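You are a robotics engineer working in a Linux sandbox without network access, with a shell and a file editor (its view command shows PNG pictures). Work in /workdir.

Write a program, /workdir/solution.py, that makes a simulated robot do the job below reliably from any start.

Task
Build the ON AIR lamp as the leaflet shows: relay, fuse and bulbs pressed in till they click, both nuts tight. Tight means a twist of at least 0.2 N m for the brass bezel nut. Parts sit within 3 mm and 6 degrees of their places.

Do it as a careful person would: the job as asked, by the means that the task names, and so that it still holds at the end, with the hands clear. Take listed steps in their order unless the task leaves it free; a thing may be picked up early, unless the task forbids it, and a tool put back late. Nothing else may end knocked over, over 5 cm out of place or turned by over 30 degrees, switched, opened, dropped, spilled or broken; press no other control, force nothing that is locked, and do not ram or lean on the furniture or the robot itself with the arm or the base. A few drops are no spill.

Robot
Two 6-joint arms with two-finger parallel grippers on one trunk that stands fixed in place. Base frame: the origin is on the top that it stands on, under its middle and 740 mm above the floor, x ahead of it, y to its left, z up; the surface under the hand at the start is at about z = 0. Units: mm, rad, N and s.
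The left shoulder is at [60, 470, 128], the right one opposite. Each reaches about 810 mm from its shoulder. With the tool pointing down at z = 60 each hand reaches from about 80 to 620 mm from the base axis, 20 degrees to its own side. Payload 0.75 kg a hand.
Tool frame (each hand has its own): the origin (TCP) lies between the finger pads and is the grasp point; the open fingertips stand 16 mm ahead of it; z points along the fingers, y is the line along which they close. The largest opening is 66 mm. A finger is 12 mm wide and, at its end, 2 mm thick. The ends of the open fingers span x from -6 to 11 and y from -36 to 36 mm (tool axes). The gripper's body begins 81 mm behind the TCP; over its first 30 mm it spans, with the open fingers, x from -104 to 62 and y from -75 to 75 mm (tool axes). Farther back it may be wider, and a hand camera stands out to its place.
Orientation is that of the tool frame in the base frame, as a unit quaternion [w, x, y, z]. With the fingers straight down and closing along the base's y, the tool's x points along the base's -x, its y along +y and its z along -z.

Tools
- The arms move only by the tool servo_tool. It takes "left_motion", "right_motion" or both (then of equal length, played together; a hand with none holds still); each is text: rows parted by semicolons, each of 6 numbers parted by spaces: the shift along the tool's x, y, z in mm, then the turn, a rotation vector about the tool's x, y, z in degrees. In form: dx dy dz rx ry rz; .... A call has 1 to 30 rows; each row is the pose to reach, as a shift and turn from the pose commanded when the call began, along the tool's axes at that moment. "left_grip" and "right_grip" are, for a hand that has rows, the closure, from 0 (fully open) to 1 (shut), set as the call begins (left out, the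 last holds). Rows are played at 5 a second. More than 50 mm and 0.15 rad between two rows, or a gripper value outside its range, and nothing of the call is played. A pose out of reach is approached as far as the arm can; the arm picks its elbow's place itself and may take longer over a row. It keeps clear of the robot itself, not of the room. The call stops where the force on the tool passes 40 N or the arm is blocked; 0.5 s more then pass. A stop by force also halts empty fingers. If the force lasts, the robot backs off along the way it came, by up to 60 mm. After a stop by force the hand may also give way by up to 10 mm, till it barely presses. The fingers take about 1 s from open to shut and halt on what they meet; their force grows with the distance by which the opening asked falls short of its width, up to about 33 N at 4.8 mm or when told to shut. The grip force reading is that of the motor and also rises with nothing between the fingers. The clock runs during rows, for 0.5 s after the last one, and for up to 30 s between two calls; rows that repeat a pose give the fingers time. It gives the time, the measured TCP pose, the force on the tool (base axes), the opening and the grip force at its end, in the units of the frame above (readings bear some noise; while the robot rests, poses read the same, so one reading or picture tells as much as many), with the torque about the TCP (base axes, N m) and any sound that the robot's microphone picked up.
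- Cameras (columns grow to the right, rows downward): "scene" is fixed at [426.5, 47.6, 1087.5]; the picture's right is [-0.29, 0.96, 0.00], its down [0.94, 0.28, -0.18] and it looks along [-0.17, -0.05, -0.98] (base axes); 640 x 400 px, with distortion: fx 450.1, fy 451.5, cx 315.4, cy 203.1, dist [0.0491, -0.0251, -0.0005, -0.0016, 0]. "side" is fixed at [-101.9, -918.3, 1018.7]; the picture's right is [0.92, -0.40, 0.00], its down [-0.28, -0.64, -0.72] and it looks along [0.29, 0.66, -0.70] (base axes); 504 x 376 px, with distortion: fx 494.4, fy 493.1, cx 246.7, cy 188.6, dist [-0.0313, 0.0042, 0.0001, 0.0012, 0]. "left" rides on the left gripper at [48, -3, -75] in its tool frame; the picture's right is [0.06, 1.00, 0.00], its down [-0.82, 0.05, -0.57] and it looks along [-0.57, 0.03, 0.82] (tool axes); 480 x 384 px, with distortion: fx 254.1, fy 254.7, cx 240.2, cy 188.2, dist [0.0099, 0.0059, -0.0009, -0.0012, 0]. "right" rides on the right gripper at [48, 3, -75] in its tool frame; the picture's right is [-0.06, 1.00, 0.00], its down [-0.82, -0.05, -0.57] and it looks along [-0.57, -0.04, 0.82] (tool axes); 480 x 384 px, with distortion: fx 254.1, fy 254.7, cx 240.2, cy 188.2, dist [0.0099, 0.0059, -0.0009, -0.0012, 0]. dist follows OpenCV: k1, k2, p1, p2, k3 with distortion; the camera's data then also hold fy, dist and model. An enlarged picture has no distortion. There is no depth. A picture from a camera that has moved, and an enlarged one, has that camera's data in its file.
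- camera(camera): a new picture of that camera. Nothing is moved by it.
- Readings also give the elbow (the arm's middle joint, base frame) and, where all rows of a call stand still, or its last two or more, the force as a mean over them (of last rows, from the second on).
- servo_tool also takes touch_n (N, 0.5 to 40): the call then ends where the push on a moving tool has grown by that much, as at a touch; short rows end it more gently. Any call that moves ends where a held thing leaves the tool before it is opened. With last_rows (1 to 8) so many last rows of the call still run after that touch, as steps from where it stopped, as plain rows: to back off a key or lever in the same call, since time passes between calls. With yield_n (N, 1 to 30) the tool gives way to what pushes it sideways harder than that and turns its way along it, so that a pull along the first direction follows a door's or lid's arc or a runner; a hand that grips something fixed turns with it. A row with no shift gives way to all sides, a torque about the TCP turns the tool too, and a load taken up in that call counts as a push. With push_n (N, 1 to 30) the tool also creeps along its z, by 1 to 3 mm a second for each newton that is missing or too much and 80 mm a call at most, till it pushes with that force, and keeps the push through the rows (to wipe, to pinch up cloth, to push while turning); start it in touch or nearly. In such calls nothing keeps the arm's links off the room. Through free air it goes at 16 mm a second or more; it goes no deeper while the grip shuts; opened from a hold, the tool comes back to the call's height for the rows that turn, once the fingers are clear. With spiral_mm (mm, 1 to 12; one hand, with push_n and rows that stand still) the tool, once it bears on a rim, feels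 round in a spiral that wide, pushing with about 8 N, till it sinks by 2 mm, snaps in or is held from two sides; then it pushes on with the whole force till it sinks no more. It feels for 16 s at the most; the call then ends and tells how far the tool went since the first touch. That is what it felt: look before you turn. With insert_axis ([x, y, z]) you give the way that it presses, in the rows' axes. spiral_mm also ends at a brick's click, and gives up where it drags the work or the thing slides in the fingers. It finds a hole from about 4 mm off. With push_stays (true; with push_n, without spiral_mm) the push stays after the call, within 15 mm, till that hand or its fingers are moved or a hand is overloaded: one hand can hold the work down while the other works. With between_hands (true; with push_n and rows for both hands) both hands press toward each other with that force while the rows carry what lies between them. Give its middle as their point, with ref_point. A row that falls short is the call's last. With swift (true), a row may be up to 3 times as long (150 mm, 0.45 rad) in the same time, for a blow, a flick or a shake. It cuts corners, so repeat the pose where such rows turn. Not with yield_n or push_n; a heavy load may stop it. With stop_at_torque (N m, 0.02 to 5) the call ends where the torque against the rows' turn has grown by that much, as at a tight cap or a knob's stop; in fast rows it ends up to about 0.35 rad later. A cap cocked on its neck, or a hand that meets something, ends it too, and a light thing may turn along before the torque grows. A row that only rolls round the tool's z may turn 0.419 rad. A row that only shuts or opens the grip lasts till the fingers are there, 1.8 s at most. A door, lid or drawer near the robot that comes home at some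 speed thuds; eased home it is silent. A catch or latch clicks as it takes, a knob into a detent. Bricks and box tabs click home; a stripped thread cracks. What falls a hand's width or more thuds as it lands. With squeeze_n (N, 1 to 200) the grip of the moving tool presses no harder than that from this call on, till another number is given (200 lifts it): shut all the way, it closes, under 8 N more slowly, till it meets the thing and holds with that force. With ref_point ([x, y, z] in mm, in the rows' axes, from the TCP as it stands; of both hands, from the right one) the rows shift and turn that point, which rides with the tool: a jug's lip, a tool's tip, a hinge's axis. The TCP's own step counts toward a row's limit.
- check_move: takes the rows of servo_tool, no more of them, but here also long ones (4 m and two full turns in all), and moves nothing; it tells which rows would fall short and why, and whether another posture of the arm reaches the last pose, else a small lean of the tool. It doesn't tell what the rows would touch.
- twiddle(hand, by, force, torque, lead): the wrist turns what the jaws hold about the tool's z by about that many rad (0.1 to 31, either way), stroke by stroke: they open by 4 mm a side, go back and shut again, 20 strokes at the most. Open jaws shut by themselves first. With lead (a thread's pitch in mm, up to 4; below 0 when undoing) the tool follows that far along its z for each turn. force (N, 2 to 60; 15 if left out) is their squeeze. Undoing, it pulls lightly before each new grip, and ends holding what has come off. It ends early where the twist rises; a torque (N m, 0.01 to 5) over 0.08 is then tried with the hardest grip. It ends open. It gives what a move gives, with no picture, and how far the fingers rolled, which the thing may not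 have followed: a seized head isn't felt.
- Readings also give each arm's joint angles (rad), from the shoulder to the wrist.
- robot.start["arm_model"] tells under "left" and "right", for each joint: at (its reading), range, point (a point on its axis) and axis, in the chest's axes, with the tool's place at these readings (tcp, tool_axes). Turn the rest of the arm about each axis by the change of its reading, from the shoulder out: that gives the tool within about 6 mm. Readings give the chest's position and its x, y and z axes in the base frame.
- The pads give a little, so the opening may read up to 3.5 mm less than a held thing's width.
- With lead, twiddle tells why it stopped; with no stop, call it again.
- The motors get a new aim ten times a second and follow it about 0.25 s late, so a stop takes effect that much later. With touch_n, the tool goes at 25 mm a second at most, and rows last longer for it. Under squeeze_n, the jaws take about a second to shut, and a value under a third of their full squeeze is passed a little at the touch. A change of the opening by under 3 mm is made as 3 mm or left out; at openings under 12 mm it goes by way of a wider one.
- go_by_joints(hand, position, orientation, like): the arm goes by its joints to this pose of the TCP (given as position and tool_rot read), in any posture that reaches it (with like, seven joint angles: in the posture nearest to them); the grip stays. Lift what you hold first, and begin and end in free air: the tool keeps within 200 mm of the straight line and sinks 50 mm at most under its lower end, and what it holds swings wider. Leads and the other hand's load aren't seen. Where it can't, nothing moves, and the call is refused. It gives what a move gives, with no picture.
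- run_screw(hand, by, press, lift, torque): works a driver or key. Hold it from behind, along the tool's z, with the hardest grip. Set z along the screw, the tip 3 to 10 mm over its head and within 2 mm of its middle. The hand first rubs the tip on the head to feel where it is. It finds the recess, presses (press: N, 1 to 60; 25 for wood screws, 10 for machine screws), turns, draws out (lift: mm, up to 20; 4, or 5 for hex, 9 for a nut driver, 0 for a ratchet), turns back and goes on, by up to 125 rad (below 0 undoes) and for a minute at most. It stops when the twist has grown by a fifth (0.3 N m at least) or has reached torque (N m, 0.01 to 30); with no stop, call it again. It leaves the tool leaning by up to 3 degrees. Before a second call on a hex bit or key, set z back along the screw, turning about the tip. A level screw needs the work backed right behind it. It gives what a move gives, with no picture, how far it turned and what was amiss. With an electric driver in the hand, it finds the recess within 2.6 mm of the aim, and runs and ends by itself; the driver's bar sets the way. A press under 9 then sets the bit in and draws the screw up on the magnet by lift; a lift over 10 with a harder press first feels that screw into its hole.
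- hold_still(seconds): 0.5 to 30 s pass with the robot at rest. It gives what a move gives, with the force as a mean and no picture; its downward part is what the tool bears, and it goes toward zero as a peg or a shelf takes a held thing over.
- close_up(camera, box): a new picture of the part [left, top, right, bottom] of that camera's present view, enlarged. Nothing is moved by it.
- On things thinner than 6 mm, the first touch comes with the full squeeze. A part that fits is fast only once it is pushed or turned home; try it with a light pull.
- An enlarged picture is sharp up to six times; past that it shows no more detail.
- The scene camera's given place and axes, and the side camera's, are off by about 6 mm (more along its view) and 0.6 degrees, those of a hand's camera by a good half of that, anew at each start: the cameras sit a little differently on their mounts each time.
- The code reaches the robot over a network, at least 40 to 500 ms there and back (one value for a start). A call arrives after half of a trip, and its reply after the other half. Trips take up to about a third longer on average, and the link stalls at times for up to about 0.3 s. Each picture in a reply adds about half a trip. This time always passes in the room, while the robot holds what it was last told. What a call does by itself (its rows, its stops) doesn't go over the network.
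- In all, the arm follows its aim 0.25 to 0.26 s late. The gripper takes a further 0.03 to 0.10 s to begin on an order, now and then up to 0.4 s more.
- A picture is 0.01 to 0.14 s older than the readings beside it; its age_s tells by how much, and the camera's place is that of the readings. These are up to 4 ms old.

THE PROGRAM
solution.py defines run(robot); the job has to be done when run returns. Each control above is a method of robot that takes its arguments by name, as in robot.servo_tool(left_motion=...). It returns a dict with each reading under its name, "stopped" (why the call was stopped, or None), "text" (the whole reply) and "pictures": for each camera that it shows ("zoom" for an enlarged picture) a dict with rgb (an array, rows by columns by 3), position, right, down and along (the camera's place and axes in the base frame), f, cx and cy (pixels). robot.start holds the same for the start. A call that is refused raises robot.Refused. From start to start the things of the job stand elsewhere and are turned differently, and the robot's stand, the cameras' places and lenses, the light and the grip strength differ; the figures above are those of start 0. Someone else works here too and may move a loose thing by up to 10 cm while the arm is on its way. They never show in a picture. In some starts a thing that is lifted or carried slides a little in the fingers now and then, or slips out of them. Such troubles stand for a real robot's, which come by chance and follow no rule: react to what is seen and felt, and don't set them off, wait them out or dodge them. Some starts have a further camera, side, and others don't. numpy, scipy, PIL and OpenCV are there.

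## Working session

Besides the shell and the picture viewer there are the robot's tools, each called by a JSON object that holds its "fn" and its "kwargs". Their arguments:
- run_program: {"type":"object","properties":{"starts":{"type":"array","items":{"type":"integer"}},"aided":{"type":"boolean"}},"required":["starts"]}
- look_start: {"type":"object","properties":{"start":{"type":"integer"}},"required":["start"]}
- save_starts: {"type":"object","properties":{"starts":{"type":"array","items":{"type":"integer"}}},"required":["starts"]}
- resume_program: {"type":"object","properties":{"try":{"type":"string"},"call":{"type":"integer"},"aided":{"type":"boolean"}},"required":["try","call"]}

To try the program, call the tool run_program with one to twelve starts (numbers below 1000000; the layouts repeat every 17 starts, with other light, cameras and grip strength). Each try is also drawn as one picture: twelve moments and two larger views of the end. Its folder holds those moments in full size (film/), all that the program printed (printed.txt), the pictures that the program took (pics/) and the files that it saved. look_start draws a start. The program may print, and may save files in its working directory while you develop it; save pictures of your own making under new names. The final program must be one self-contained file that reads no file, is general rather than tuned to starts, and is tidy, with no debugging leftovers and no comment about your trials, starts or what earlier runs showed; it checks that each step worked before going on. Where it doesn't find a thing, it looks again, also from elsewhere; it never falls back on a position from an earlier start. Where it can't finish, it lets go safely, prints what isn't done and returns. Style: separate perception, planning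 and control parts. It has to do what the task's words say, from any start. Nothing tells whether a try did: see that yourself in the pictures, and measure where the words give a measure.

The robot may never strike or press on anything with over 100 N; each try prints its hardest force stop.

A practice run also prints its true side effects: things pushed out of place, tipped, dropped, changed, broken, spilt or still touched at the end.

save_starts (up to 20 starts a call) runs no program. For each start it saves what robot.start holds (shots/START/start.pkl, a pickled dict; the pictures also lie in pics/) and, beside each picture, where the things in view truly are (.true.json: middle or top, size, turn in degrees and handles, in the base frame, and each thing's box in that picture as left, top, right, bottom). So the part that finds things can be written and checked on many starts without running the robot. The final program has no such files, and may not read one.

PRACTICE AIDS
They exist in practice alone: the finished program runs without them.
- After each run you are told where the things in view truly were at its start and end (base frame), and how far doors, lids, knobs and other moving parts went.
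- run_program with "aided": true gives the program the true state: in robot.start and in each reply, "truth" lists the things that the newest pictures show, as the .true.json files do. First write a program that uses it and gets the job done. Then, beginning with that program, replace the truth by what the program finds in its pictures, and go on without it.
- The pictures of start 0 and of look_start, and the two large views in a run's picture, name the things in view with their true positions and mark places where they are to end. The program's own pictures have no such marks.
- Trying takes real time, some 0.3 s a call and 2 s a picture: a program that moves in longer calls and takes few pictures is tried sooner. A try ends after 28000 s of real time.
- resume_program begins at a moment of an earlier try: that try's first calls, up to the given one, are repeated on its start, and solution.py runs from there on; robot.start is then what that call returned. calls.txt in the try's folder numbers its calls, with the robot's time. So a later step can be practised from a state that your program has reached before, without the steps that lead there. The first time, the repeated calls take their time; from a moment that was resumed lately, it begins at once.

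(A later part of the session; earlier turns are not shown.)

{"fn": "run_program", "kwargs": {"starts": [337,338,339,340,341,342,343,344,345,346,347,348]}}

```text
start 337: the program ran to its end; ended at 1913 s after 996 calls; force stops 0; side effects: none; picture: runs/066_start337/film.png
truly, at the start (base frame, mm): white reflector grid middle [370.0, 35.0, 32.0], turned -90.0 degrees; red letter lens middle [284.0, -181.0, 21.0], turned 82.0 degrees; red letter lens middle [162.0, -147.0, 16.0], turned -154.0 degrees; red letter lens middle [146.0, 247.0, 11.0], turned 110.0 degrees; red letter lens middle [314.0, 453.0, 17.0], turned 117.0 degrees; red letter lens middle [206.0, 386.0, 21.0], turned 110.0 degrees; black lamp bezel middle [463.0, 35.0, 22.0], turned -90.0 degrees; blue tally relay middle [347.0, 344.0, 19.0], turned 48.0 degrees; orange fuse carrier middle [487.0, -168.0, 17.0], turned -151.0 degrees; push-in bulb middle [326.0, 280.0, 19.0], turned 111.0 degrees; push-in bulb middle [501.0, 347.0, 19.0], turned -19.0 degrees; push-in bulb middle [492.0, 425.0, 19.0], turned 72.0 degrees; push-in bulb middle [290.0, -399.0, 9.0], turned 56.0 degrees; push-in bulb middle [389.0, -188.0, 19.0], turned -131.0 degrees; brass bezel nut middle [515.0, -280.0, 9.0], turned 178.0 degrees; brass bezel nut middle [349.0, -336.0, 17.0], turned 90.0 degrees
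truly, at the end (base frame, mm): white reflector grid middle [253.0, 35.0, 48.0], turned -91.0 degrees; red letter lens middle [255.0, 155.0, 71.0], turned 89.0 degrees; red letter lens middle [254.0, 107.0, 71.0], turned 89.0 degrees; red letter lens middle [252.0, 11.0, 71.0], turned -91.0 degrees; red letter lens middle [252.0, -37.0, 71.0], turned -91.0 degrees; red letter lens middle [251.0, -85.0, 71.0], turned -91.0 degrees; black lamp bezel middle [254.0, 34.0, 73.0], turned -91.0 degrees; blue tally relay middle [267.0, 58.0, 35.0], turned -91.0 degrees; orange fuse carrier middle [240.0, 59.0, 32.0], turned 151.0 degrees; push-in bulb middle [254.0, 11.0, 37.0], turned -134.0 degrees; push-in bulb middle [255.0, 107.0, 37.0], turned 148.0 degrees; push-in bulb middle [256.0, 155.0, 37.0], turned -165.0 degrees; push-in bulb middle [252.0, -85.0, 37.0], turned -46.0 degrees; push-in bulb middle [253.0, -37.0, 37.0], turned -151.0 degrees; brass bezel nut middle [257.0, 193.0, 83.0], turned -140.0 degrees; brass bezel nut middle [251.0, -123.0, 83.0], turned 1.0 degrees
The lamp is built.

start 338: the program ran to its end; ended at 2195 s after 1024 calls; force stops 0; side effects: none; picture: runs/066_start338/film.png
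truly, at the start (base frame, mm): white reflector grid middle [370.0, 35.0, 32.0], turned -90.0 degrees; red letter lens middle [147.0, -287.0, 11.0], turned 169.0 degrees; red letter lens middle [212.0, -207.0, 21.0], turned -11.0 degrees; red letter lens middle [159.0, 211.0, 13.0], turned 93.0 degrees; red letter lens middle [420.0, 491.0, 11.0], turned 130.0 degrees; red letter lens middle [231.0, 352.0, 21.0], turned 79.0 degrees; black lamp bezel middle [463.0, 35.0, 22.0], turned -90.0 degrees; blue tally relay middle [374.0, 431.0, 19.0], turned -44.0 degrees; orange fuse carrier middle [324.0, -202.0, 17.0], turned 170.0 degrees; push-in bulb middle [359.0, 485.0, 9.0], turned 3.0 degrees; push-in bulb middle [450.0, 260.0, 19.0], turned -50.0 degrees; push-in bulb middle [312.0, 489.0, 9.0], turned -107.0 degrees; push-in bulb middle [339.0, -406.0, 9.0], turned 96.0 degrees; push-in bulb middle [314.0, -311.0, 19.0], turned -61.0 degrees; brass bezel nut middle [372.0, -169.0, 17.0], turned 130.0 degrees; brass bezel nut middle [398.0, -371.0, 12.0], turned -44.0 degrees
truly, at the end (base frame, mm): white reflector grid middle [256.0, 36.0, 48.0], turned -90.0 degrees; red letter lens middle [255.0, 155.0, 71.0], turned 90.0 degrees; red letter lens middle [255.0, 107.0, 71.0], turned 90.0 degrees; red letter lens middle [256.0, 11.0, 71.0], turned -90.0 degrees; red letter lens middle [256.0, -37.0, 71.0], turned 90.0 degrees; red letter lens middle [257.0, -85.0, 71.0], turned -90.0 degrees; black lamp bezel middle [256.0, 34.0, 73.0], turned -90.0 degrees; blue tally relay middle [267.0, 59.0, 35.0], turned 90.0 degrees; orange fuse carrier middle [241.0, 59.0, 32.0], turned -122.0 degrees; push-in bulb middle [255.0, 107.0, 37.0], turned -175.0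 degrees; push-in bulb middle [256.0, 11.0, 37.0], turned -153.0 degrees; push-in bulb middle [255.0, 155.0, 37.0], turned -119.0 degrees; push-in bulb middle [256.0, -85.0, 37.0], turned 50.0 degrees; push-in bulb middle [256.0, -37.0, 37.0], turned 180.0 degrees; brass bezel nut middle [254.0, 193.0, 83.0], turned 118.0 degrees; brass bezel nut middle [257.0, -123.0, 83.0], turned -45.0 degrees
Setback: the nut does not go into its seat.
The lamp is built.

start 339: the program ran to its end; ended at 1842 s after 997 calls; force stops 0; side effects: none; picture: runs/066_start339/film.png
truly, at the start (base frame, mm): white reflector grid middle [370.0, -65.0, 32.0], turned -90.0 degrees; red letter lens middle [280.0, -432.0, 21.0], turned -13.0 degrees; red letter lens middle [200.0, -417.0, 21.0], turned 93.0 degrees; red letter lens middle [170.0, 166.0, 17.0], turned -177.0 degrees; red letter lens middle [468.0, 341.0, 19.0], turned 62.0 degrees; red letter lens middle [151.0, 90.0, 11.0], turned 24.0 degrees; black lamp bezel middle [463.0, -65.0, 22.0], turned -90.0 degrees; blue tally relay middle [385.0, 201.0, 19.0], turned 83.0 degrees; orange fuse carrier middle [539.0, -411.0, 7.0], turned 72.0 degrees; push-in bulb middle [345.0, 197.0, 19.0], turned 168.0 degrees; push-in bulb middle [329.0, 327.0, 19.0], turned 151.0 degrees; push-in bulb middle [418.0, 148.0, 19.0], turned -170.0 degrees; push-in bulb middle [417.0, -430.0, 19.0], turned -170.0 degrees; push-in bulb middle [398.0, -477.0, 11.0], turned -112.0 degrees; brass bezel nut middle [287.0, -292.0, 17.0], turned 99.0 degrees; brass bezel nut middle [381.0, -377.0, 17.0], turned 118.0 degrees
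truly, at the end (base frame, mm): white reflector grid middle [257.0, -64.0, 48.0], turned -90.0 degrees; red letter lens middle [256.0, 56.0, 71.0], turned -90.0 degrees; red letter lens middle [256.0, 8.0, 71.0], turned -90.0 degrees; red letter lens middle [257.0, -88.0, 71.0], turned -90.0 degrees; red letter lens middle [257.0, -136.0, 71.0], turned -90.0 degrees; red letter lens middle [257.0, -184.0, 71.0], turned -90.0 degrees; black lamp bezel middle [256.0, -64.0, 73.0], turned -90.0 degrees; blue tally relay middle [268.0, -40.0, 35.0], turned 90.0 degrees; orange fuse carrier middle [242.0, -40.0, 32.0], turned 20.0 degrees; push-in bulb middle [255.0, 8.0, 37.0], turned 165.0 degrees; push-in bulb middle [255.0, 56.0, 37.0], turned -150.0 degrees; push-in bulb middle [256.0, -88.0, 37.0], turned 108.0 degrees; push-in bulb middle [256.0, -136.0, 37.0], turned -165.0 degrees; push-in bulb middle [256.0, -184.0, 37.0], turned -164.0 degrees; brass bezel nut middle [255.0, 94.0, 83.0], turned -82.0 degrees; brass bezel nut middle [256.0, -222.0, 83.0], turned 117.0 degrees
Setback: the arm was stopped: stopped in row 8 (right hand): the held thing left the tool; the commanded pose is now the measured one.
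The lamp is built.

start 340: the program ran to its end; ended at 2027 s after 1065 calls; force stops 0; side effects: none; picture: runs/066_start340/film.png
truly, at the start (base frame, mm): white reflector grid middle [370.0, -65.0, 32.0], turned -90.0 degrees; red letter lens middle [263.0, -352.0, 21.0], turned -14.0 degrees; red letter lens middle [165.0, -181.0, 16.0], turned -85.0 degrees; red letter lens middle [257.0, 288.0, 21.0], turned 73.0 degrees; red letter lens middle [370.0, 227.0, 21.0], turned 77.0 degrees; red letter lens middle [153.0, 124.0, 11.0], turned -88.0 degrees; black lamp bezel middle [463.0, -65.0, 22.0], turned -90.0 degrees; blue tally relay middle [415.0, 353.0, 13.0], turned -59.0 degrees; orange fuse carrier middle [365.0, -278.0, 17.0], turned 142.0 degrees; push-in bulb middle [341.0, 374.0, 9.0], turned -149.0 degrees; push-in bulb middle [348.0, 319.0, 19.0], turned -147.0 degrees; push-in bulb middle [496.0, 319.0, 19.0], turned -119.0 degrees; push-in bulb middle [455.0, -298.0, 18.0], turned 68.0 degrees; push-in bulb middle [475.0, -396.0, 19.0], turned 175.0 degrees; brass bezel nut middle [371.0, -442.0, 17.0], turned -18.0 degrees; brass bezel nut middle [492.0, -332.0, 17.0], turned 176.0 degrees
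truly, at the end (base frame, mm): white reflector grid middle [254.0, -65.0, 48.0], turned -90.0 degrees; red letter lens middle [253.0, 55.0, 71.0], turned 90.0 degrees; red letter lens middle [253.0, 8.0, 71.0], turned 90.0 degrees; red letter lens middle [254.0, -89.0, 71.0], turned -90.0 degrees; red letter lens middle [254.0, -137.0, 71.0], turned 90.0 degrees; red letter lens middle [253.0, -185.0, 71.0], turned -90.0 degrees; black lamp bezel middle [254.0, -65.0, 73.0], turned -90.0 degrees; blue tally relay middle [266.0, -41.0, 35.0], turned 90.0 degrees; orange fuse carrier middle [240.0, -41.0, 32.0], turned 166.0 degrees; push-in bulb middle [255.0, 55.0, 37.0], turned -165.0 degrees; push-in bulb middle [254.0, -89.0, 37.0], turned 180.0 degrees; push-in bulb middle [255.0, 7.0, 37.0], turned 165.0 degrees; push-in bulb middle [254.0, -137.0, 37.0], turned 135.0 degrees; push-in bulb middle [254.0, -185.0, 37.0], turned 150.0 degrees; brass bezel nut middle [254.0, -223.0, 83.0], turned -34.0 degrees; brass bezel nut middle [255.0, 93.0, 83.0], turned -98.0 degrees
The lamp is built.

start 341: the program ran to its end; ended at 1421 s after 635 calls; force stops 1, the hardest at 40 N; side effects: none; picture: runs/066_start341/film.png
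truly, at the start (base frame, mm): white reflector grid middle [370.0, 35.0, 32.0], turned -90.0 degrees; red letter lens middle [170.0, -60.0, 17.0], turned -38.0 degrees; red letter lens middle [230.0, -377.0, 17.0], turned 88.0 degrees; red letter lens middle [147.0, 274.0, 11.0], turned 120.0 degrees; red letter lens middle [453.0, 473.0, 11.0], turned -68.0 degrees; red letter lens middle [282.0, 366.0, 21.0], turned -115.0 degrees; black lamp bezel middle [463.0, 35.0, 22.0], turned -90.0 degrees; blue tally relay middle [323.0, 259.0, 19.0], turned -18.0 degrees; orange fuse carrier middle [296.0, -186.0, 17.0], turned 136.0 degrees; push-in bulb middle [477.0, 261.0, 19.0], turned -61.0 degrees; push-in bulb middle [382.0, 459.0, 9.0], turned 59.0 degrees; push-in bulb middle [318.0, 460.0, 9.0], turned -122.0 degrees; push-in bulb middle [307.0, -274.0, 19.0], turned -61.0 degrees; push-in bulb middle [339.0, -360.0, 19.0], turned -146.0 degrees; brass bezel nut middle [504.0, -340.0, 17.0], turned 21.0 degrees; brass bezel nut middle [379.0, -269.0, 17.0], turned 25.0 degrees
truly, at the end (base frame, mm): white reflector grid middle [373.0, 35.0, 83.0], turned -92.0 degrees; red letter lens middle [169.0, -60.0, 17.0], turned -38.0 degrees; red letter lens middle [230.0, -379.0, 17.0], turned 90.0 degrees; red letter lens middle [147.0, 274.0, 11.0], turned 120.0 degrees; red letter lens middle [453.0, 473.0, 11.0], turned -68.0 degrees; red letter lens middle [369.0, 358.0, 21.0], turned -117.0 degrees; black lamp bezel middle [464.0, 35.0, 22.0], turned -89.0 degrees; blue tally relay middle [423.0, 52.0, 49.0], turned 78.0 degrees; orange fuse carrier middle [399.0, 58.0, 42.0], turned -156.0 degrees; push-in bulb middle [402.0, 8.0, 48.0], turned -147.0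 degrees; push-in bulb middle [421.0, 102.0, 51.0], turned 168.0 degrees; push-in bulb middle [431.0, 149.0, 53.0], turned -132.0 degrees; push-in bulb middle [392.0, -39.0, 46.0], turned -144.0 degrees; push-in bulb middle [382.0, -86.0, 45.0], turned -160.0 degrees; brass bezel nut middle [504.0, -340.0, 17.0], turned 21.0 degrees; brass bezel nut middle [379.0, -269.0, 17.0], turned 25.0 degrees
Setback: the lens R has been moved.
Setback: something is in the way of the grid.
While putting a part back: the arm was stopped: stopped in row 4 (left hand): the force on the tool passed its limit at 40 N (the readings are from after the stop); the commanded pose is now the measured one.
Setback: the bezel has been moved.
Setback: the grid is not where it was seen.
Setback: the grid is not where it was seen.
Setback: the grid is not where it was seen.
Setback: the grid is not where it was seen.
Setback: the grid is not where it was seen.
Not done: grid, lens A, lens N, lens I, lens O, lens R, bezel, nut, nut.

start 342: the program ran to its end; ended at 2339 s after 1086 calls; force stops 0; side effects: none; picture: runs/066_start342/film.png
truly, at the start (base frame, mm): white reflector grid middle [370.0, -65.0, 32.0], turned -90.0 degrees; red letter lens middle [269.0, -392.0, 21.0], turned -108.0 degrees; red letter lens middle [153.0, -226.0, 11.0], turned 171.0 degrees; red letter lens middle [172.0, 202.0, 17.0], turned -177.0 degrees; red letter lens middle [425.0, 352.0, 17.0], turned 65.0 degrees; red letter lens middle [288.0, 238.0, 21.0], turned 121.0 degrees; black lamp bezel middle [463.0, -65.0, 22.0], turned -90.0 degrees; blue tally relay middle [474.0, 215.0, 19.0], turned 177.0 degrees; orange fuse carrier middle [384.0, -290.0, 17.0], turned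 -148.0 degrees; push-in bulb middle [359.0, 241.0, 19.0], turned -92.0 degrees; push-in bulb middle [301.0, 161.0, 19.0], turned 17.0 degrees; push-in bulb middle [306.0, 364.0, 9.0], turned 145.0 degrees; push-in bulb middle [459.0, -291.0, 19.0], turned -57.0 degrees; push-in bulb middle [488.0, -463.0, 19.0], turned -148.0 degrees; brass bezel nut middle [404.0, -374.0, 17.0], turned -95.0 degrees; brass bezel nut middle [317.0, -297.0, 17.0], turned 134.0 degrees
truly, at the end (base frame, mm): white reflector grid middle [257.0, -65.0, 48.0], turned -90.0 degrees; red letter lens middle [257.0, 55.0, 71.0], turned 90.0 degrees; red letter lens middle [258.0, 8.0, 71.0], turned -90.0 degrees; red letter lens middle [257.0, -88.0, 71.0], turned -90.0 degrees; red letter lens middle [257.0, -136.0, 71.0], turned -90.0 degrees; red letter lens middle [257.0, -185.0, 71.0], turned -90.0 degrees; black lamp bezel middle [258.0, -65.0, 73.0], turned -90.0 degrees; blue tally relay middle [270.0, -40.0, 35.0], turned 89.0 degrees; orange fuse carrier middle [244.0, -40.0, 32.0], turned -176.0 degrees; push-in bulb middle [258.0, 8.0, 37.0], turned 134.0 degrees; push-in bulb middle [258.0, -88.0, 37.0], turned 167.0 degrees; push-in bulb middle [258.0, 56.0, 37.0], turned -16.0 degrees; push-in bulb middle [258.0, -136.0, 37.0], turned 166.0 degrees; push-in bulb middle [258.0, -184.0, 37.0], turned 148.0 degrees; brass bezel nut middle [258.0, -222.0, 83.0], turned -18.0 degrees; brass bezel nut middle [258.0, 94.0, 83.0], turned 107.0 degrees
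Setback: the lens I cannot be put down as it is held.
The lamp is built.

start 343: the program ran to its end; ended at 2623 s after 1619 calls; force stops 0; side effects: none; picture: runs/066_start343/film.png
truly, at the start (base frame, mm): white reflector grid middle [370.0, 35.0, 32.0], turned -90.0 degrees; red letter lens middle [172.0, -74.0, 17.0], turned 174.0 degrees; red letter lens middle [175.0, -313.0, 18.0], turned -178.0 degrees; red letter lens middle [292.0, 301.0, 21.0], turned 107.0 degrees; red letter lens middle [423.0, 493.0, 11.0], turned 113.0 degrees; red letter lens middle [193.0, 373.0, 21.0], turned -112.0 degrees; black lamp bezel middle [463.0, 35.0, 22.0], turned -90.0 degrees; blue tally relay middle [348.0, 401.0, 19.0], turned 179.0 degrees; orange fuse carrier middle [358.0, -237.0, 17.0], turned -102.0 degrees; push-in bulb middle [425.0, 431.0, 19.0], turned -53.0 degrees; push-in bulb middle [490.0, 353.0, 19.0], turned 43.0 degrees; push-in bulb middle [383.0, 335.0, 19.0], turned 121.0 degrees; push-in bulb middle [495.0, -336.0, 19.0], turned -25.0 degrees; push-in bulb middle [420.0, -193.0, 19.0], turned 168.0 degrees; brass bezel nut middle [402.0, -360.0, 17.0], turned 30.0 degrees; brass bezel nut middle [398.0, -239.0, 17.0], turned -155.0 degrees
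truly, at the end (base frame, mm): white reflector grid middle [245.0, 64.0, 48.0], turned -82.0 degrees; red letter lens middle [229.0, 182.0, 71.0], turned 98.0 degrees; red letter lens middle [236.0, 135.0, 71.0], turned 98.0 degrees; red letter lens middle [249.0, 40.0, 71.0], turned -82.0 degrees; red letter lens middle [256.0, -8.0, 71.0], turned 98.0 degrees; red letter lens middle [262.0, -55.0, 71.0], turned -82.0 degrees; black lamp bezel middle [245.0, 65.0, 73.0], turned -82.0 degrees; blue tally relay middle [254.0, 90.0, 35.0], turned 98.0 degrees; orange fuse carrier middle [229.0, 86.0, 32.0], turned -136.0 degrees; push-in bulb middle [236.0, 136.0, 37.0], turned -158.0 degrees; push-in bulb middle [249.0, 41.0, 37.0], turned -171.0 degrees; push-in bulb middle [256.0, -7.0, 37.0], turned 143.0 degrees; push-in bulb middle [262.0, -54.0, 37.0], turned -142.0 degrees; brass bezel nut middle [268.0, -92.0, 83.0], turned -5.0 degrees; brass bezel nut middle [224.0, 221.0, 83.0], turned -40.0 degrees; teal t-shirt middle [319.0, -534.0, 36.0], its own corners (two of the hem, then the upper outer ends) [[395.0, -537.0, 1.0], [312.0, -563.0, 2.0], [291.0, -445.0, 10.0], [374.0, -600.0, 1.0]], the middle of its top edge [236.0, -476.0, 2.0], 17% lying open
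Setback: the bulb is not in the fingers as it was taken.
Setback: the nut does not get tight.
Setback: the nut does not get tight.
The lamp is built.

start 344: the program ran to its end; ended at 2209 s after 1054 calls; force stops 0; side effects: none; picture: runs/066_start344/film.png
truly, at the start (base frame, mm): white reflector grid middle [370.0, 35.0, 32.0], turned -90.0 degrees; red letter lens middle [170.0, -351.0, 17.0], turned 115.0 degrees; red letter lens middle [285.0, -207.0, 21.0], turned -153.0 degrees; red letter lens middle [265.0, 297.0, 21.0], turned 158.0 degrees; red letter lens middle [330.0, 477.0, 11.0], turned 65.0 degrees; red letter lens middle [165.0, 224.0, 16.0], turned 170.0 degrees; black lamp bezel middle [463.0, 35.0, 22.0], turned -90.0 degrees; blue tally relay middle [424.0, 263.0, 19.0], turned -129.0 degrees; orange fuse carrier middle [428.0, -194.0, 17.0], turned 167.0 degrees; push-in bulb middle [363.0, 370.0, 19.0], turned 19.0 degrees; push-in bulb middle [502.0, 443.0, 14.0], turned 77.0 degrees; push-in bulb middle [402.0, 314.0, 19.0], turned -63.0 degrees; push-in bulb middle [495.0, -249.0, 19.0], turned -169.0 degrees; push-in bulb middle [416.0, -300.0, 19.0], turned -120.0 degrees; brass bezel nut middle [382.0, -341.0, 17.0], turned -72.0 degrees; brass bezel nut middle [493.0, -297.0, 17.0], turned -37.0 degrees
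truly, at the end (base frame, mm): white reflector grid middle [255.0, 36.0, 48.0], turned -90.0 degrees; red letter lens middle [256.0, 155.0, 71.0], turned -90.0 degrees; red letter lens middle [256.0, 107.0, 71.0], turned 89.0 degrees; red letter lens middle [255.0, 11.0, 71.0], turned -91.0 degrees; red letter lens middle [255.0, -37.0, 71.0], turned -91.0 degrees; red letter lens middle [254.0, -85.0, 71.0], turned -91.0 degrees; black lamp bezel middle [255.0, 34.0, 73.0], turned -91.0 degrees; blue tally relay middle [267.0, 59.0, 35.0], turned 90.0 degrees; orange fuse carrier middle [241.0, 59.0, 32.0], turned 153.0 degrees; push-in bulb middle [256.0, 107.0, 37.0], turned -178.0 degrees; push-in bulb middle [256.0, 155.0, 37.0], turned 157.0 degrees; push-in bulb middle [255.0, 11.0, 37.0], turned 132.0 degrees; push-in bulb middle [254.0, -37.0, 37.0], turned 179.0 degrees; push-in bulb middle [254.0, -85.0, 37.0], turned 134.0 degrees; brass bezel nut middle [254.0, -123.0, 83.0], turned -136.0 degrees; brass bezel nut middle [256.0, 193.0, 83.0], turned -98.0 degrees
The lamp is built.

start 345: the program ran to its end; ended at 1988 s after 1038 calls; force stops 0; side effects: none; picture: runs/066_start345/film.png
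truly, at the start (base frame, mm): white reflector grid middle [351.0, 68.0, 32.0], turned -87.0 degrees; red letter lens middle [224.0, -324.0, 21.0], turned -166.0 degrees; red letter lens middle [152.0, -80.0, 15.0], turned 50.0 degrees; red letter lens middle [173.0, 256.0, 17.0], turned -179.0 degrees; red letter lens middle [512.0, 420.0, 19.0], turned -166.0 degrees; red letter lens middle [251.0, 353.0, 21.0], turned 8.0 degrees; black lamp bezel middle [463.0, 35.0, 22.0], turned -90.0 degrees; blue tally relay middle [330.0, 457.0, 9.0], turned 88.0 degrees; orange fuse carrier middle [469.0, -182.0, 17.0], turned 172.0 degrees; push-in bulb middle [350.0, 374.0, 19.0], turned -104.0 degrees; push-in bulb middle [311.0, 355.0, 19.0], turned -165.0 degrees; push-in bulb middle [383.0, 381.0, 19.0], turned 177.0 degrees; push-in bulb middle [427.0, -171.0, 19.0], turned -103.0 degrees; push-in bulb middle [403.0, -264.0, 19.0], turned -97.0 degrees; brass bezel nut middle [504.0, -234.0, 17.0], turned -103.0 degrees; brass bezel nut middle [417.0, -374.0, 10.0], turned -161.0 degrees
truly, at the end (base frame, mm): white reflector grid middle [256.0, 35.0, 48.0], turned -90.0 degrees; red letter lens middle [256.0, 155.0, 71.0], turned 90.0 degrees; red letter lens middle [256.0, 107.0, 71.0], turned -90.0 degrees; red letter lens middle [257.0, 11.0, 71.0], turned -90.0 degrees; red letter lens middle [257.0, -37.0, 71.0], turned 90.0 degrees; red letter lens middle [256.0, -85.0, 71.0], turned -90.0 degrees; black lamp bezel middle [256.0, 34.0, 73.0], turned -90.0 degrees; blue tally relay middle [268.0, 58.0, 35.0], turned 90.0 degrees; push-in bulb middle [256.0, 106.0, 37.0], turned -165.0 degrees; push-in bulb middle [256.0, 10.0, 37.0], turned 165.0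 degrees; push-in bulb middle [256.0, 154.0, 37.0], turned -105.0 degrees; brass bezel nut middle [256.0, 192.0, 83.0], turned -127.0 degrees; brass bezel nut middle [256.0, -124.0, 83.0], turned 173.0 degrees; teal t-shirt middle [319.0, -534.0, 36.0], its own corners (two of the hem, then the upper outer ends) [[395.0, -537.0, 1.0], [312.0, -563.0, 2.0], [291.0, -445.0, 10.0], [374.0, -600.0, 1.0]], the middle of its top edge [236.0, -476.0, 2.0], 17% lying open
Setback: the bulb has been moved.
The lamp is built.

start 346: the program ran to its end; ended at 2060 s after 1035 calls; force stops 0; side effects: none; picture: runs/066_start346/film.png
truly, at the start (base frame, mm): white reflector grid middle [370.0, 35.0, 32.0], turned -90.0 degrees; red letter lens middle [269.0, -357.0, 21.0], turned -87.0 degrees; red letter lens middle [220.0, -221.0, 21.0], turned -76.0 degrees; red letter lens middle [153.0, 253.0, 11.0], turned 12.0 degrees; red letter lens middle [391.0, 405.0, 21.0], turned -120.0 degrees; red letter lens middle [200.0, 403.0, 21.0], turned 74.0 degrees; black lamp bezel middle [463.0, 35.0, 22.0], turned -90.0 degrees; blue tally relay middle [372.0, 304.0, 19.0], turned 83.0 degrees; orange fuse carrier middle [433.0, -172.0, 17.0], turned -117.0 degrees; push-in bulb middle [460.0, 467.0, 9.0], turned -73.0 degrees; push-in bulb middle [305.0, 276.0, 19.0], turned -142.0 degrees; push-in bulb middle [434.0, 266.0, 18.0], turned -146.0 degrees; push-in bulb middle [485.0, -167.0, 19.0], turned -110.0 degrees; push-in bulb middle [324.0, -298.0, 19.0], turned -101.0 degrees; brass bezel nut middle [514.0, -293.0, 9.0], turned 107.0 degrees; brass bezel nut middle [390.0, -354.0, 17.0], turned 159.0 degrees
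truly, at the end (base frame, mm): white reflector grid middle [257.0, 35.0, 48.0], turned -90.0 degrees; red letter lens middle [257.0, 155.0, 71.0], turned -90.0 degrees; red letter lens middle [257.0, 107.0, 71.0], turned -90.0 degrees; red letter lens middle [258.0, 11.0, 71.0], turned -90.0 degrees; red letter lens middle [257.0, -37.0, 71.0], turned 90.0 degrees; red letter lens middle [258.0, -85.0, 71.0], turned -90.0 degrees; black lamp bezel middle [257.0, 35.0, 73.0], turned -90.0 degrees; blue tally relay middle [269.0, 59.0, 35.0], turned 90.0 degrees; orange fuse carrier middle [243.0, 59.0, 32.0], turned -124.0 degrees; push-in bulb middle [257.0, 107.0, 37.0], turned -165.0 degrees; push-in bulb middle [257.0, -37.0, 37.0], turned -150.0 degrees; push-in bulb middle [258.0, -85.0, 37.0], turned -177.0 degrees; brass bezel nut middle [257.0, 193.0, 83.0], turned 95.0 degrees; brass bezel nut middle [258.0, -123.0, 83.0], turned 151.0 degrees; teal t-shirt middle [319.0, -534.0, 36.0], its own corners (two of the hem, then the upper outer ends) [[395.0, -537.0, 1.0], [312.0, -563.0, 2.0], [292.0, -445.0, 10.0], [374.0, -600.0, 1.0]], the middle of its top edge [236.0, -476.0, 2.0], 17% lying open
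Setback: the grid has been moved.
Setback: the bezel has been moved.
The lamp is built.

start 347: the program ran to its end; ended at 2075 s after 1081 calls; force stops 0; side effects: none; picture: runs/066_start347/film.png
truly, at the start (base frame, mm): white reflector grid middle [370.0, 35.0, 32.0], turned -90.0 degrees; red letter lens middle [152.0, -309.0, 11.0], turned 7.0 degrees; red letter lens middle [147.0, -78.0, 11.0], turned 53.0 degrees; red letter lens middle [286.0, 331.0, 21.0], turned 123.0 degrees; red letter lens middle [417.0, 492.0, 11.0], turned -71.0 degrees; red letter lens middle [147.0, 340.0, 11.0], turned 81.0 degrees; black lamp bezel middle [463.0, 35.0, 22.0], turned -90.0 degrees; blue tally relay middle [336.0, 262.0, 19.0], turned 123.0 degrees; orange fuse carrier middle [473.0, -158.0, 17.0], turned -18.0 degrees; push-in bulb middle [493.0, 279.0, 19.0], turned -81.0 degrees; push-in bulb middle [491.0, 323.0, 19.0], turned -96.0 degrees; push-in bulb middle [416.0, 253.0, 19.0], turned -137.0 degrees; push-in bulb middle [361.0, -220.0, 19.0], turned -90.0 degrees; push-in bulb middle [392.0, -291.0, 19.0], turned 163.0 degrees; brass bezel nut middle [489.0, -210.0, 17.0], turned 42.0 degrees; brass bezel nut middle [494.0, -328.0, 17.0], turned -156.0 degrees
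truly, at the end (base frame, mm): white reflector grid middle [250.0, 35.0, 48.0], turned -88.0 degrees; red letter lens middle [245.0, 155.0, 71.0], turned -88.0 degrees; red letter lens middle [247.0, 107.0, 71.0], turned 92.0 degrees; red letter lens middle [251.0, 11.0, 71.0], turned -88.0 degrees; red letter lens middle [252.0, -38.0, 71.0], turned -88.0 degrees; red letter lens middle [254.0, -85.0, 71.0], turned -88.0 degrees; black lamp bezel middle [250.0, 34.0, 73.0], turned -88.0 degrees; orange fuse carrier middle [236.0, 58.0, 32.0], turned -144.0 degrees; push-in bulb middle [249.0, 107.0, 37.0], turned 151.0 degrees; push-in bulb middle [247.0, 155.0, 37.0], turned -177.0 degrees; push-in bulb middle [252.0, 11.0, 37.0], turned 135.0 degrees; push-in bulb middle [254.0, -37.0, 37.0], turned -150.0 degrees; push-in bulb middle [256.0, -85.0, 37.0], turned -161.0 degrees; brass bezel nut middle [246.0, 192.0, 83.0], turned 10.0 degrees; brass bezel nut middle [257.0, -123.0, 83.0], turned -137.0 degrees; teal t-shirt middle [319.0, -534.0, 36.0], its own corners (two of the hem, then the upper outer ends) [[395.0, -537.0, 1.0], [312.0, -563.0, 2.0], [292.0, -445.0, 10.0], [374.0, -600.0, 1.0]], the middle of its top edge [236.0, -476.0, 2.0], 17% lying open
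Setback: the arm was stopped: stopped in row 6 (right hand): the held thing left the tool; the commanded pose is now the measured one.
The lamp is built.

start 348: the program ran to its end; ended at 2344 s after 1174 calls; force stops 0; side effects: none; picture: runs/066_start348/film.png
truly, at the start (base frame, mm): white reflector grid middle [362.0, 44.0, 32.0], turned -90.0 degrees; red letter lens middle [169.0, -288.0, 17.0], turned -23.0 degrees; red letter lens middle [283.0, -371.0, 19.0], turned 160.0 degrees; red letter lens middle [221.0, 305.0, 21.0], turned 2.0 degrees; red letter lens middle [306.0, 288.0, 21.0], turned 17.0 degrees; red letter lens middle [245.0, 375.0, 21.0], turned -90.0 degrees; black lamp bezel middle [463.0, 35.0, 22.0], turned -90.0 degrees; blue tally relay middle [511.0, 395.0, 17.0], turned 74.0 degrees; orange fuse carrier middle [461.0, -196.0, 17.0], turned -121.0 degrees; push-in bulb middle [346.0, 460.0, 8.0], turned 61.0 degrees; push-in bulb middle [375.0, 402.0, 19.0], turned -116.0 degrees; push-in bulb middle [448.0, 472.0, 9.0], turned 113.0 degrees; push-in bulb middle [451.0, -251.0, 30.0], turned 101.0 degrees; push-in bulb middle [340.0, -153.0, 19.0], turned 173.0 degrees; brass bezel nut middle [389.0, -177.0, 17.0], turned -18.0 degrees; brass bezel nut middle [404.0, -239.0, 17.0], turned -9.0 degrees
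truly, at the end (base frame, mm): white reflector grid middle [256.0, 35.0, 48.0], turned -90.0 degrees; red letter lens middle [256.0, 156.0, 71.0], turned -90.0 degrees; red letter lens middle [256.0, 108.0, 71.0], turned 90.0 degrees; red letter lens middle [256.0, 12.0, 71.0], turned -90.0 degrees; red letter lens middle [256.0, -36.0, 71.0], turned 90.0 degrees; red letter lens middle [256.0, -85.0, 71.0], turned -91.0 degrees; black lamp bezel middle [256.0, 35.0, 73.0], turned -90.0 degrees; blue tally relay middle [268.0, 59.0, 35.0], turned 91.0 degrees; orange fuse carrier middle [242.0, 59.0, 32.0], turned -124.0 degrees; push-in bulb middle [256.0, 155.0, 37.0], turned 44.0 degrees; push-in bulb middle [256.0, 11.0, 37.0], turned 134.0 degrees; push-in bulb middle [256.0, 107.0, 37.0], turned -177.0 degrees; push-in bulb middle [257.0, -37.0, 37.0], turned 146.0 degrees; push-in bulb middle [257.0, -85.0, 37.0], turned -151.0 degrees; brass bezel nut middle [256.0, 193.0, 83.0], turned 67.0 degrees; brass bezel nut middle [257.0, -123.0, 83.0], turned 69.0 degrees
Setback: the bulb has been moved.
Setback: the bulb has been moved.
Setback: the bulb has moved.
Setback: the bulb has moved.
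Setback: the bulb is not in the fingers as it was taken.
Setback: the bulb has moved.
The lamp is built.
```

{"fn": "save_starts", "kwargs": {"starts": [341]}}

```text
shots/341: start.pkl, pics/000_scene.true.json, pics/000_right.true.json, pics/000_left.true.json, pics/000_side.true.json
```

View /workdir/runs/066_start341/film.png

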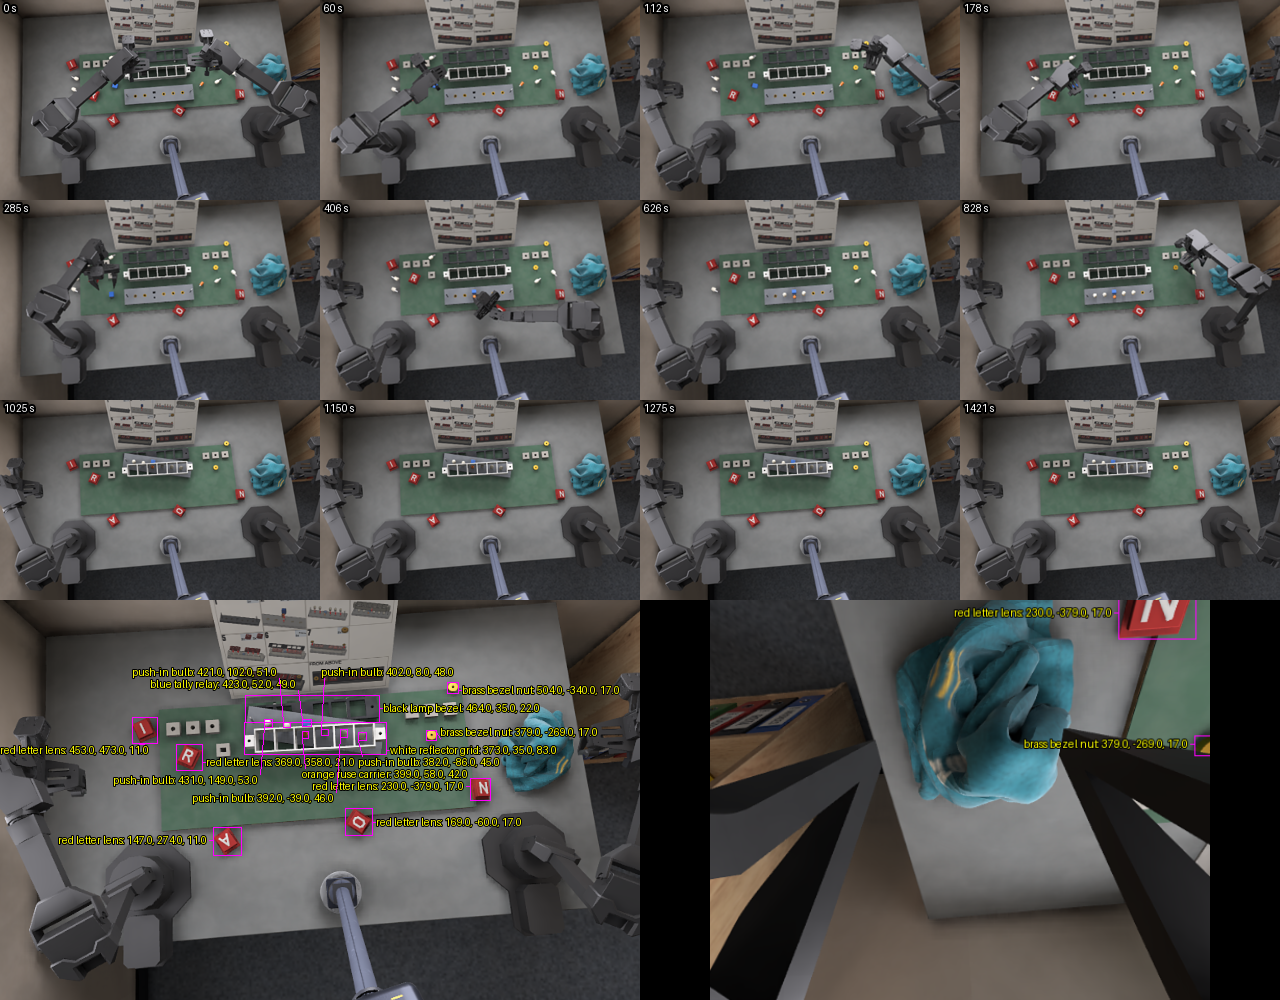

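View /workdir/runs/066_start343/film.png

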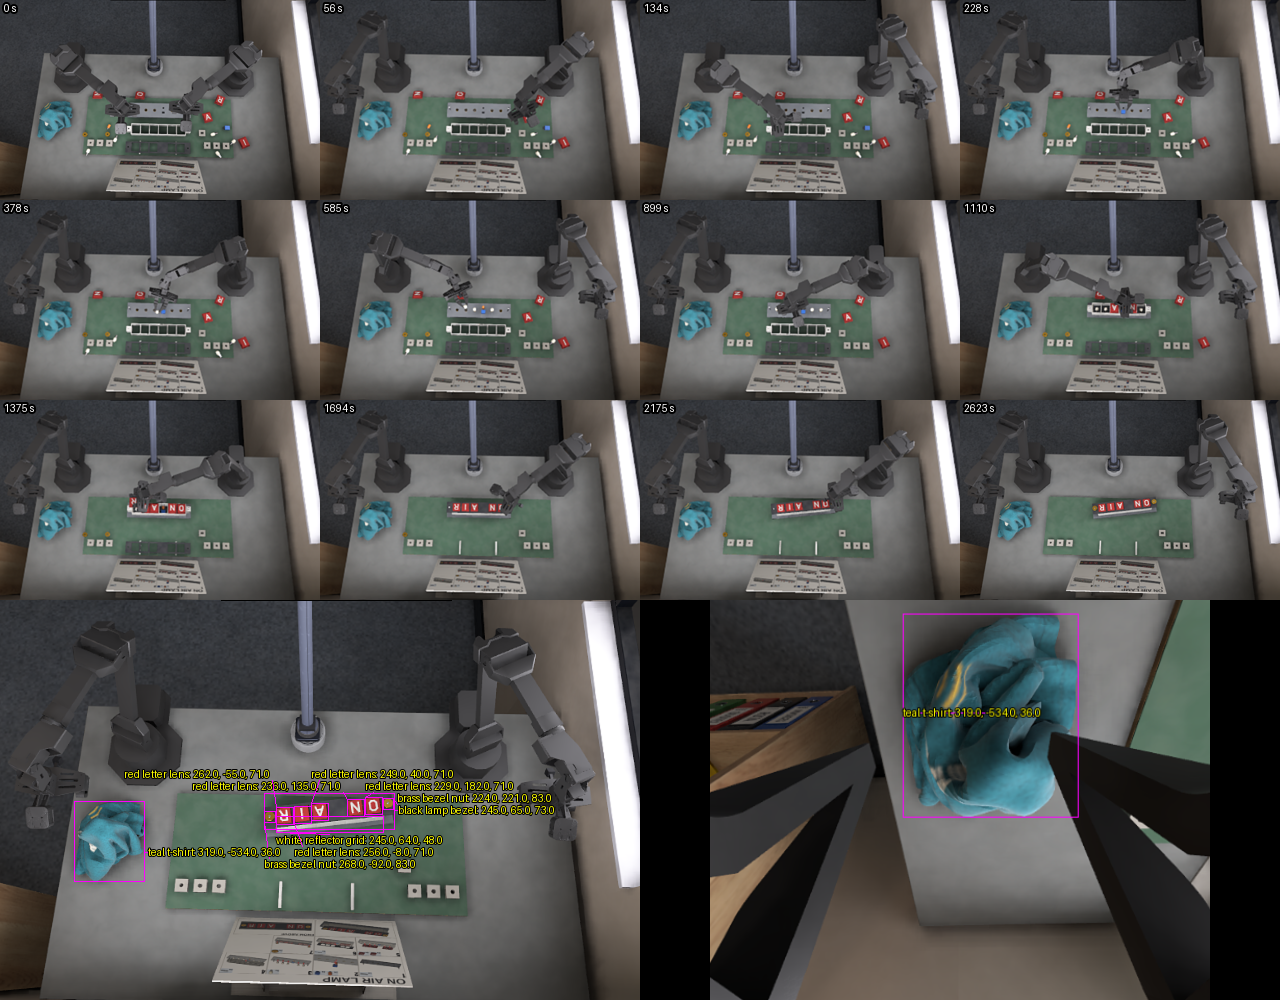

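```bash
cd /workdir; cmp solution.py /tmp/sol_066.py && echo same; for s in 341 343 339 347; do echo $s; ls runs/066_start$s/pics | grep scene.png | sort -n | tr '\n' ' '; echo; done; ls runs/066_start341/pics | grep -v -E "json|zoom" | sort -n | tail -42 | tr '\n' ' '
```

```text
same
341
000_scene.png 007_scene.png 131_scene.png 554_scene.png 575_scene.png 598_scene.png 620_scene.png 643_scene.png 667_scene.png 
343
000_scene.png 007_scene.png 338_scene.png 1182_scene.png 1436_scene.png 
339
000_scene.png 008_scene.png 483_scene.png 
347
000_scene.png 007_scene.png 827_scene.png 
396_left.png 401_left.png 408_left.png 412_left.png 429_left.png 433_right.png 437_right.png 441_right.png 449_right.png 453_right.png 472_right.png 482_right.png 487_left.png 490_left.png 494_left.png 500_left.png 503_left.png 526_left.png 530_left.png 554_scene.png 565_left.png 568_left.png 575_scene.png 586_left.png 589_left.png 592_left.png 598_scene.png 609_left.png 612_left.png 615_left.png 620_scene.png 631_left.png 634_left.png 637_left.png 643_scene.png 654_left.png 657_left.png 661_left.png 667_scene.png 678_left.png 681_left.png 685_left.png 
```

```bash
cd /workdir && cmp solution.py /tmp/sol_066.py && echo "identical to build 066" && wc -l solution.py && python dev/lint.py; grep -n -i -E "open\(|pickle|np\.load|imread|truth|DEV|start [0-9]+|trial" solution.py | head -20; ls runs/066_start341 | head; tail -n 30 runs/066_start341/printed.txt
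```

```text
identical to build 066
2777 solution.py
unused top []
attrs never read set()
calls.txt
film
film.png
pics
printed.txt
solution.py
Setback: the lens R has been moved.
Setback: something is in the way of the grid.
While putting a part back: the arm was stopped: stopped in row 4 (left hand): the force on the tool passed its limit at 40 N (the readings are from after the stop); the commanded pose is now the measured one.
Setback: the bezel has been moved.
Setback: the grid is not where it was seen.
Setback: the grid is not where it was seen.
Setback: the grid is not where it was seen.
Setback: the grid is not where it was seen.
Setback: the grid is not where it was seen.
Not done: grid, lens A, lens N, lens I, lens O, lens R, bezel, nut, nut.
```

```bash
cd /workdir && for d in runs/066_start*; do echo "== $d"; tail -n 12 $d/printed.txt | cut -c1-220; done
```

```text
== runs/066_start337
The lamp is built.
== runs/066_start338
Setback: the nut does not go into its seat.
The lamp is built.
== runs/066_start339
Setback: the arm was stopped: stopped in row 8 (right hand): the held thing left the tool; the commanded pose is now the measured one.
The lamp is built.
== runs/066_start340
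The lamp is built.
== runs/066_start341
Setback: the lens R has been moved.
Setback: something is in the way of the grid.
While putting a part back: the arm was stopped: stopped in row 4 (left hand): the force on the tool passed its limit at 40 N (the readings are from after the stop); the commanded pose is now the measured one.
Setback: the bezel has been moved.
Setback: the grid is not where it was seen.
Setback: the grid is not where it was seen.
Setback: the grid is not where it was seen.
Setback: the grid is not where it was seen.
Setback: the grid is not where it was seen.
Not done: grid, lens A, lens N, lens I, lens O, lens R, bezel, nut, nut.
== runs/066_start342
Setback: the lens I cannot be put down as it is held.
The lamp is built.
== runs/066_start343
Setback: the bulb is not in the fingers as it was taken.
Setback: the nut does not get tight.
Setback: the nut does not get tight.
The lamp is built.
== runs/066_start344
The lamp is built.
== runs/066_start345
Setback: the bulb has been moved.
The lamp is built.
== runs/066_start346
Setback: the grid has been moved.
Setback: the bezel has been moved.
The lamp is built.
== runs/066_start347
Setback: the arm was stopped: stopped in row 6 (right hand): the held thing left the tool; the commanded pose is now the measured one.
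The lamp is built.
== runs/066_start348
Setback: the bulb has been moved.
Setback: the bulb has been moved.
Setback: the bulb has moved.
Setback: the bulb has moved.
Setback: the bulb is not in the fingers as it was taken.
Setback: the bulb has moved.
The lamp is built.
```

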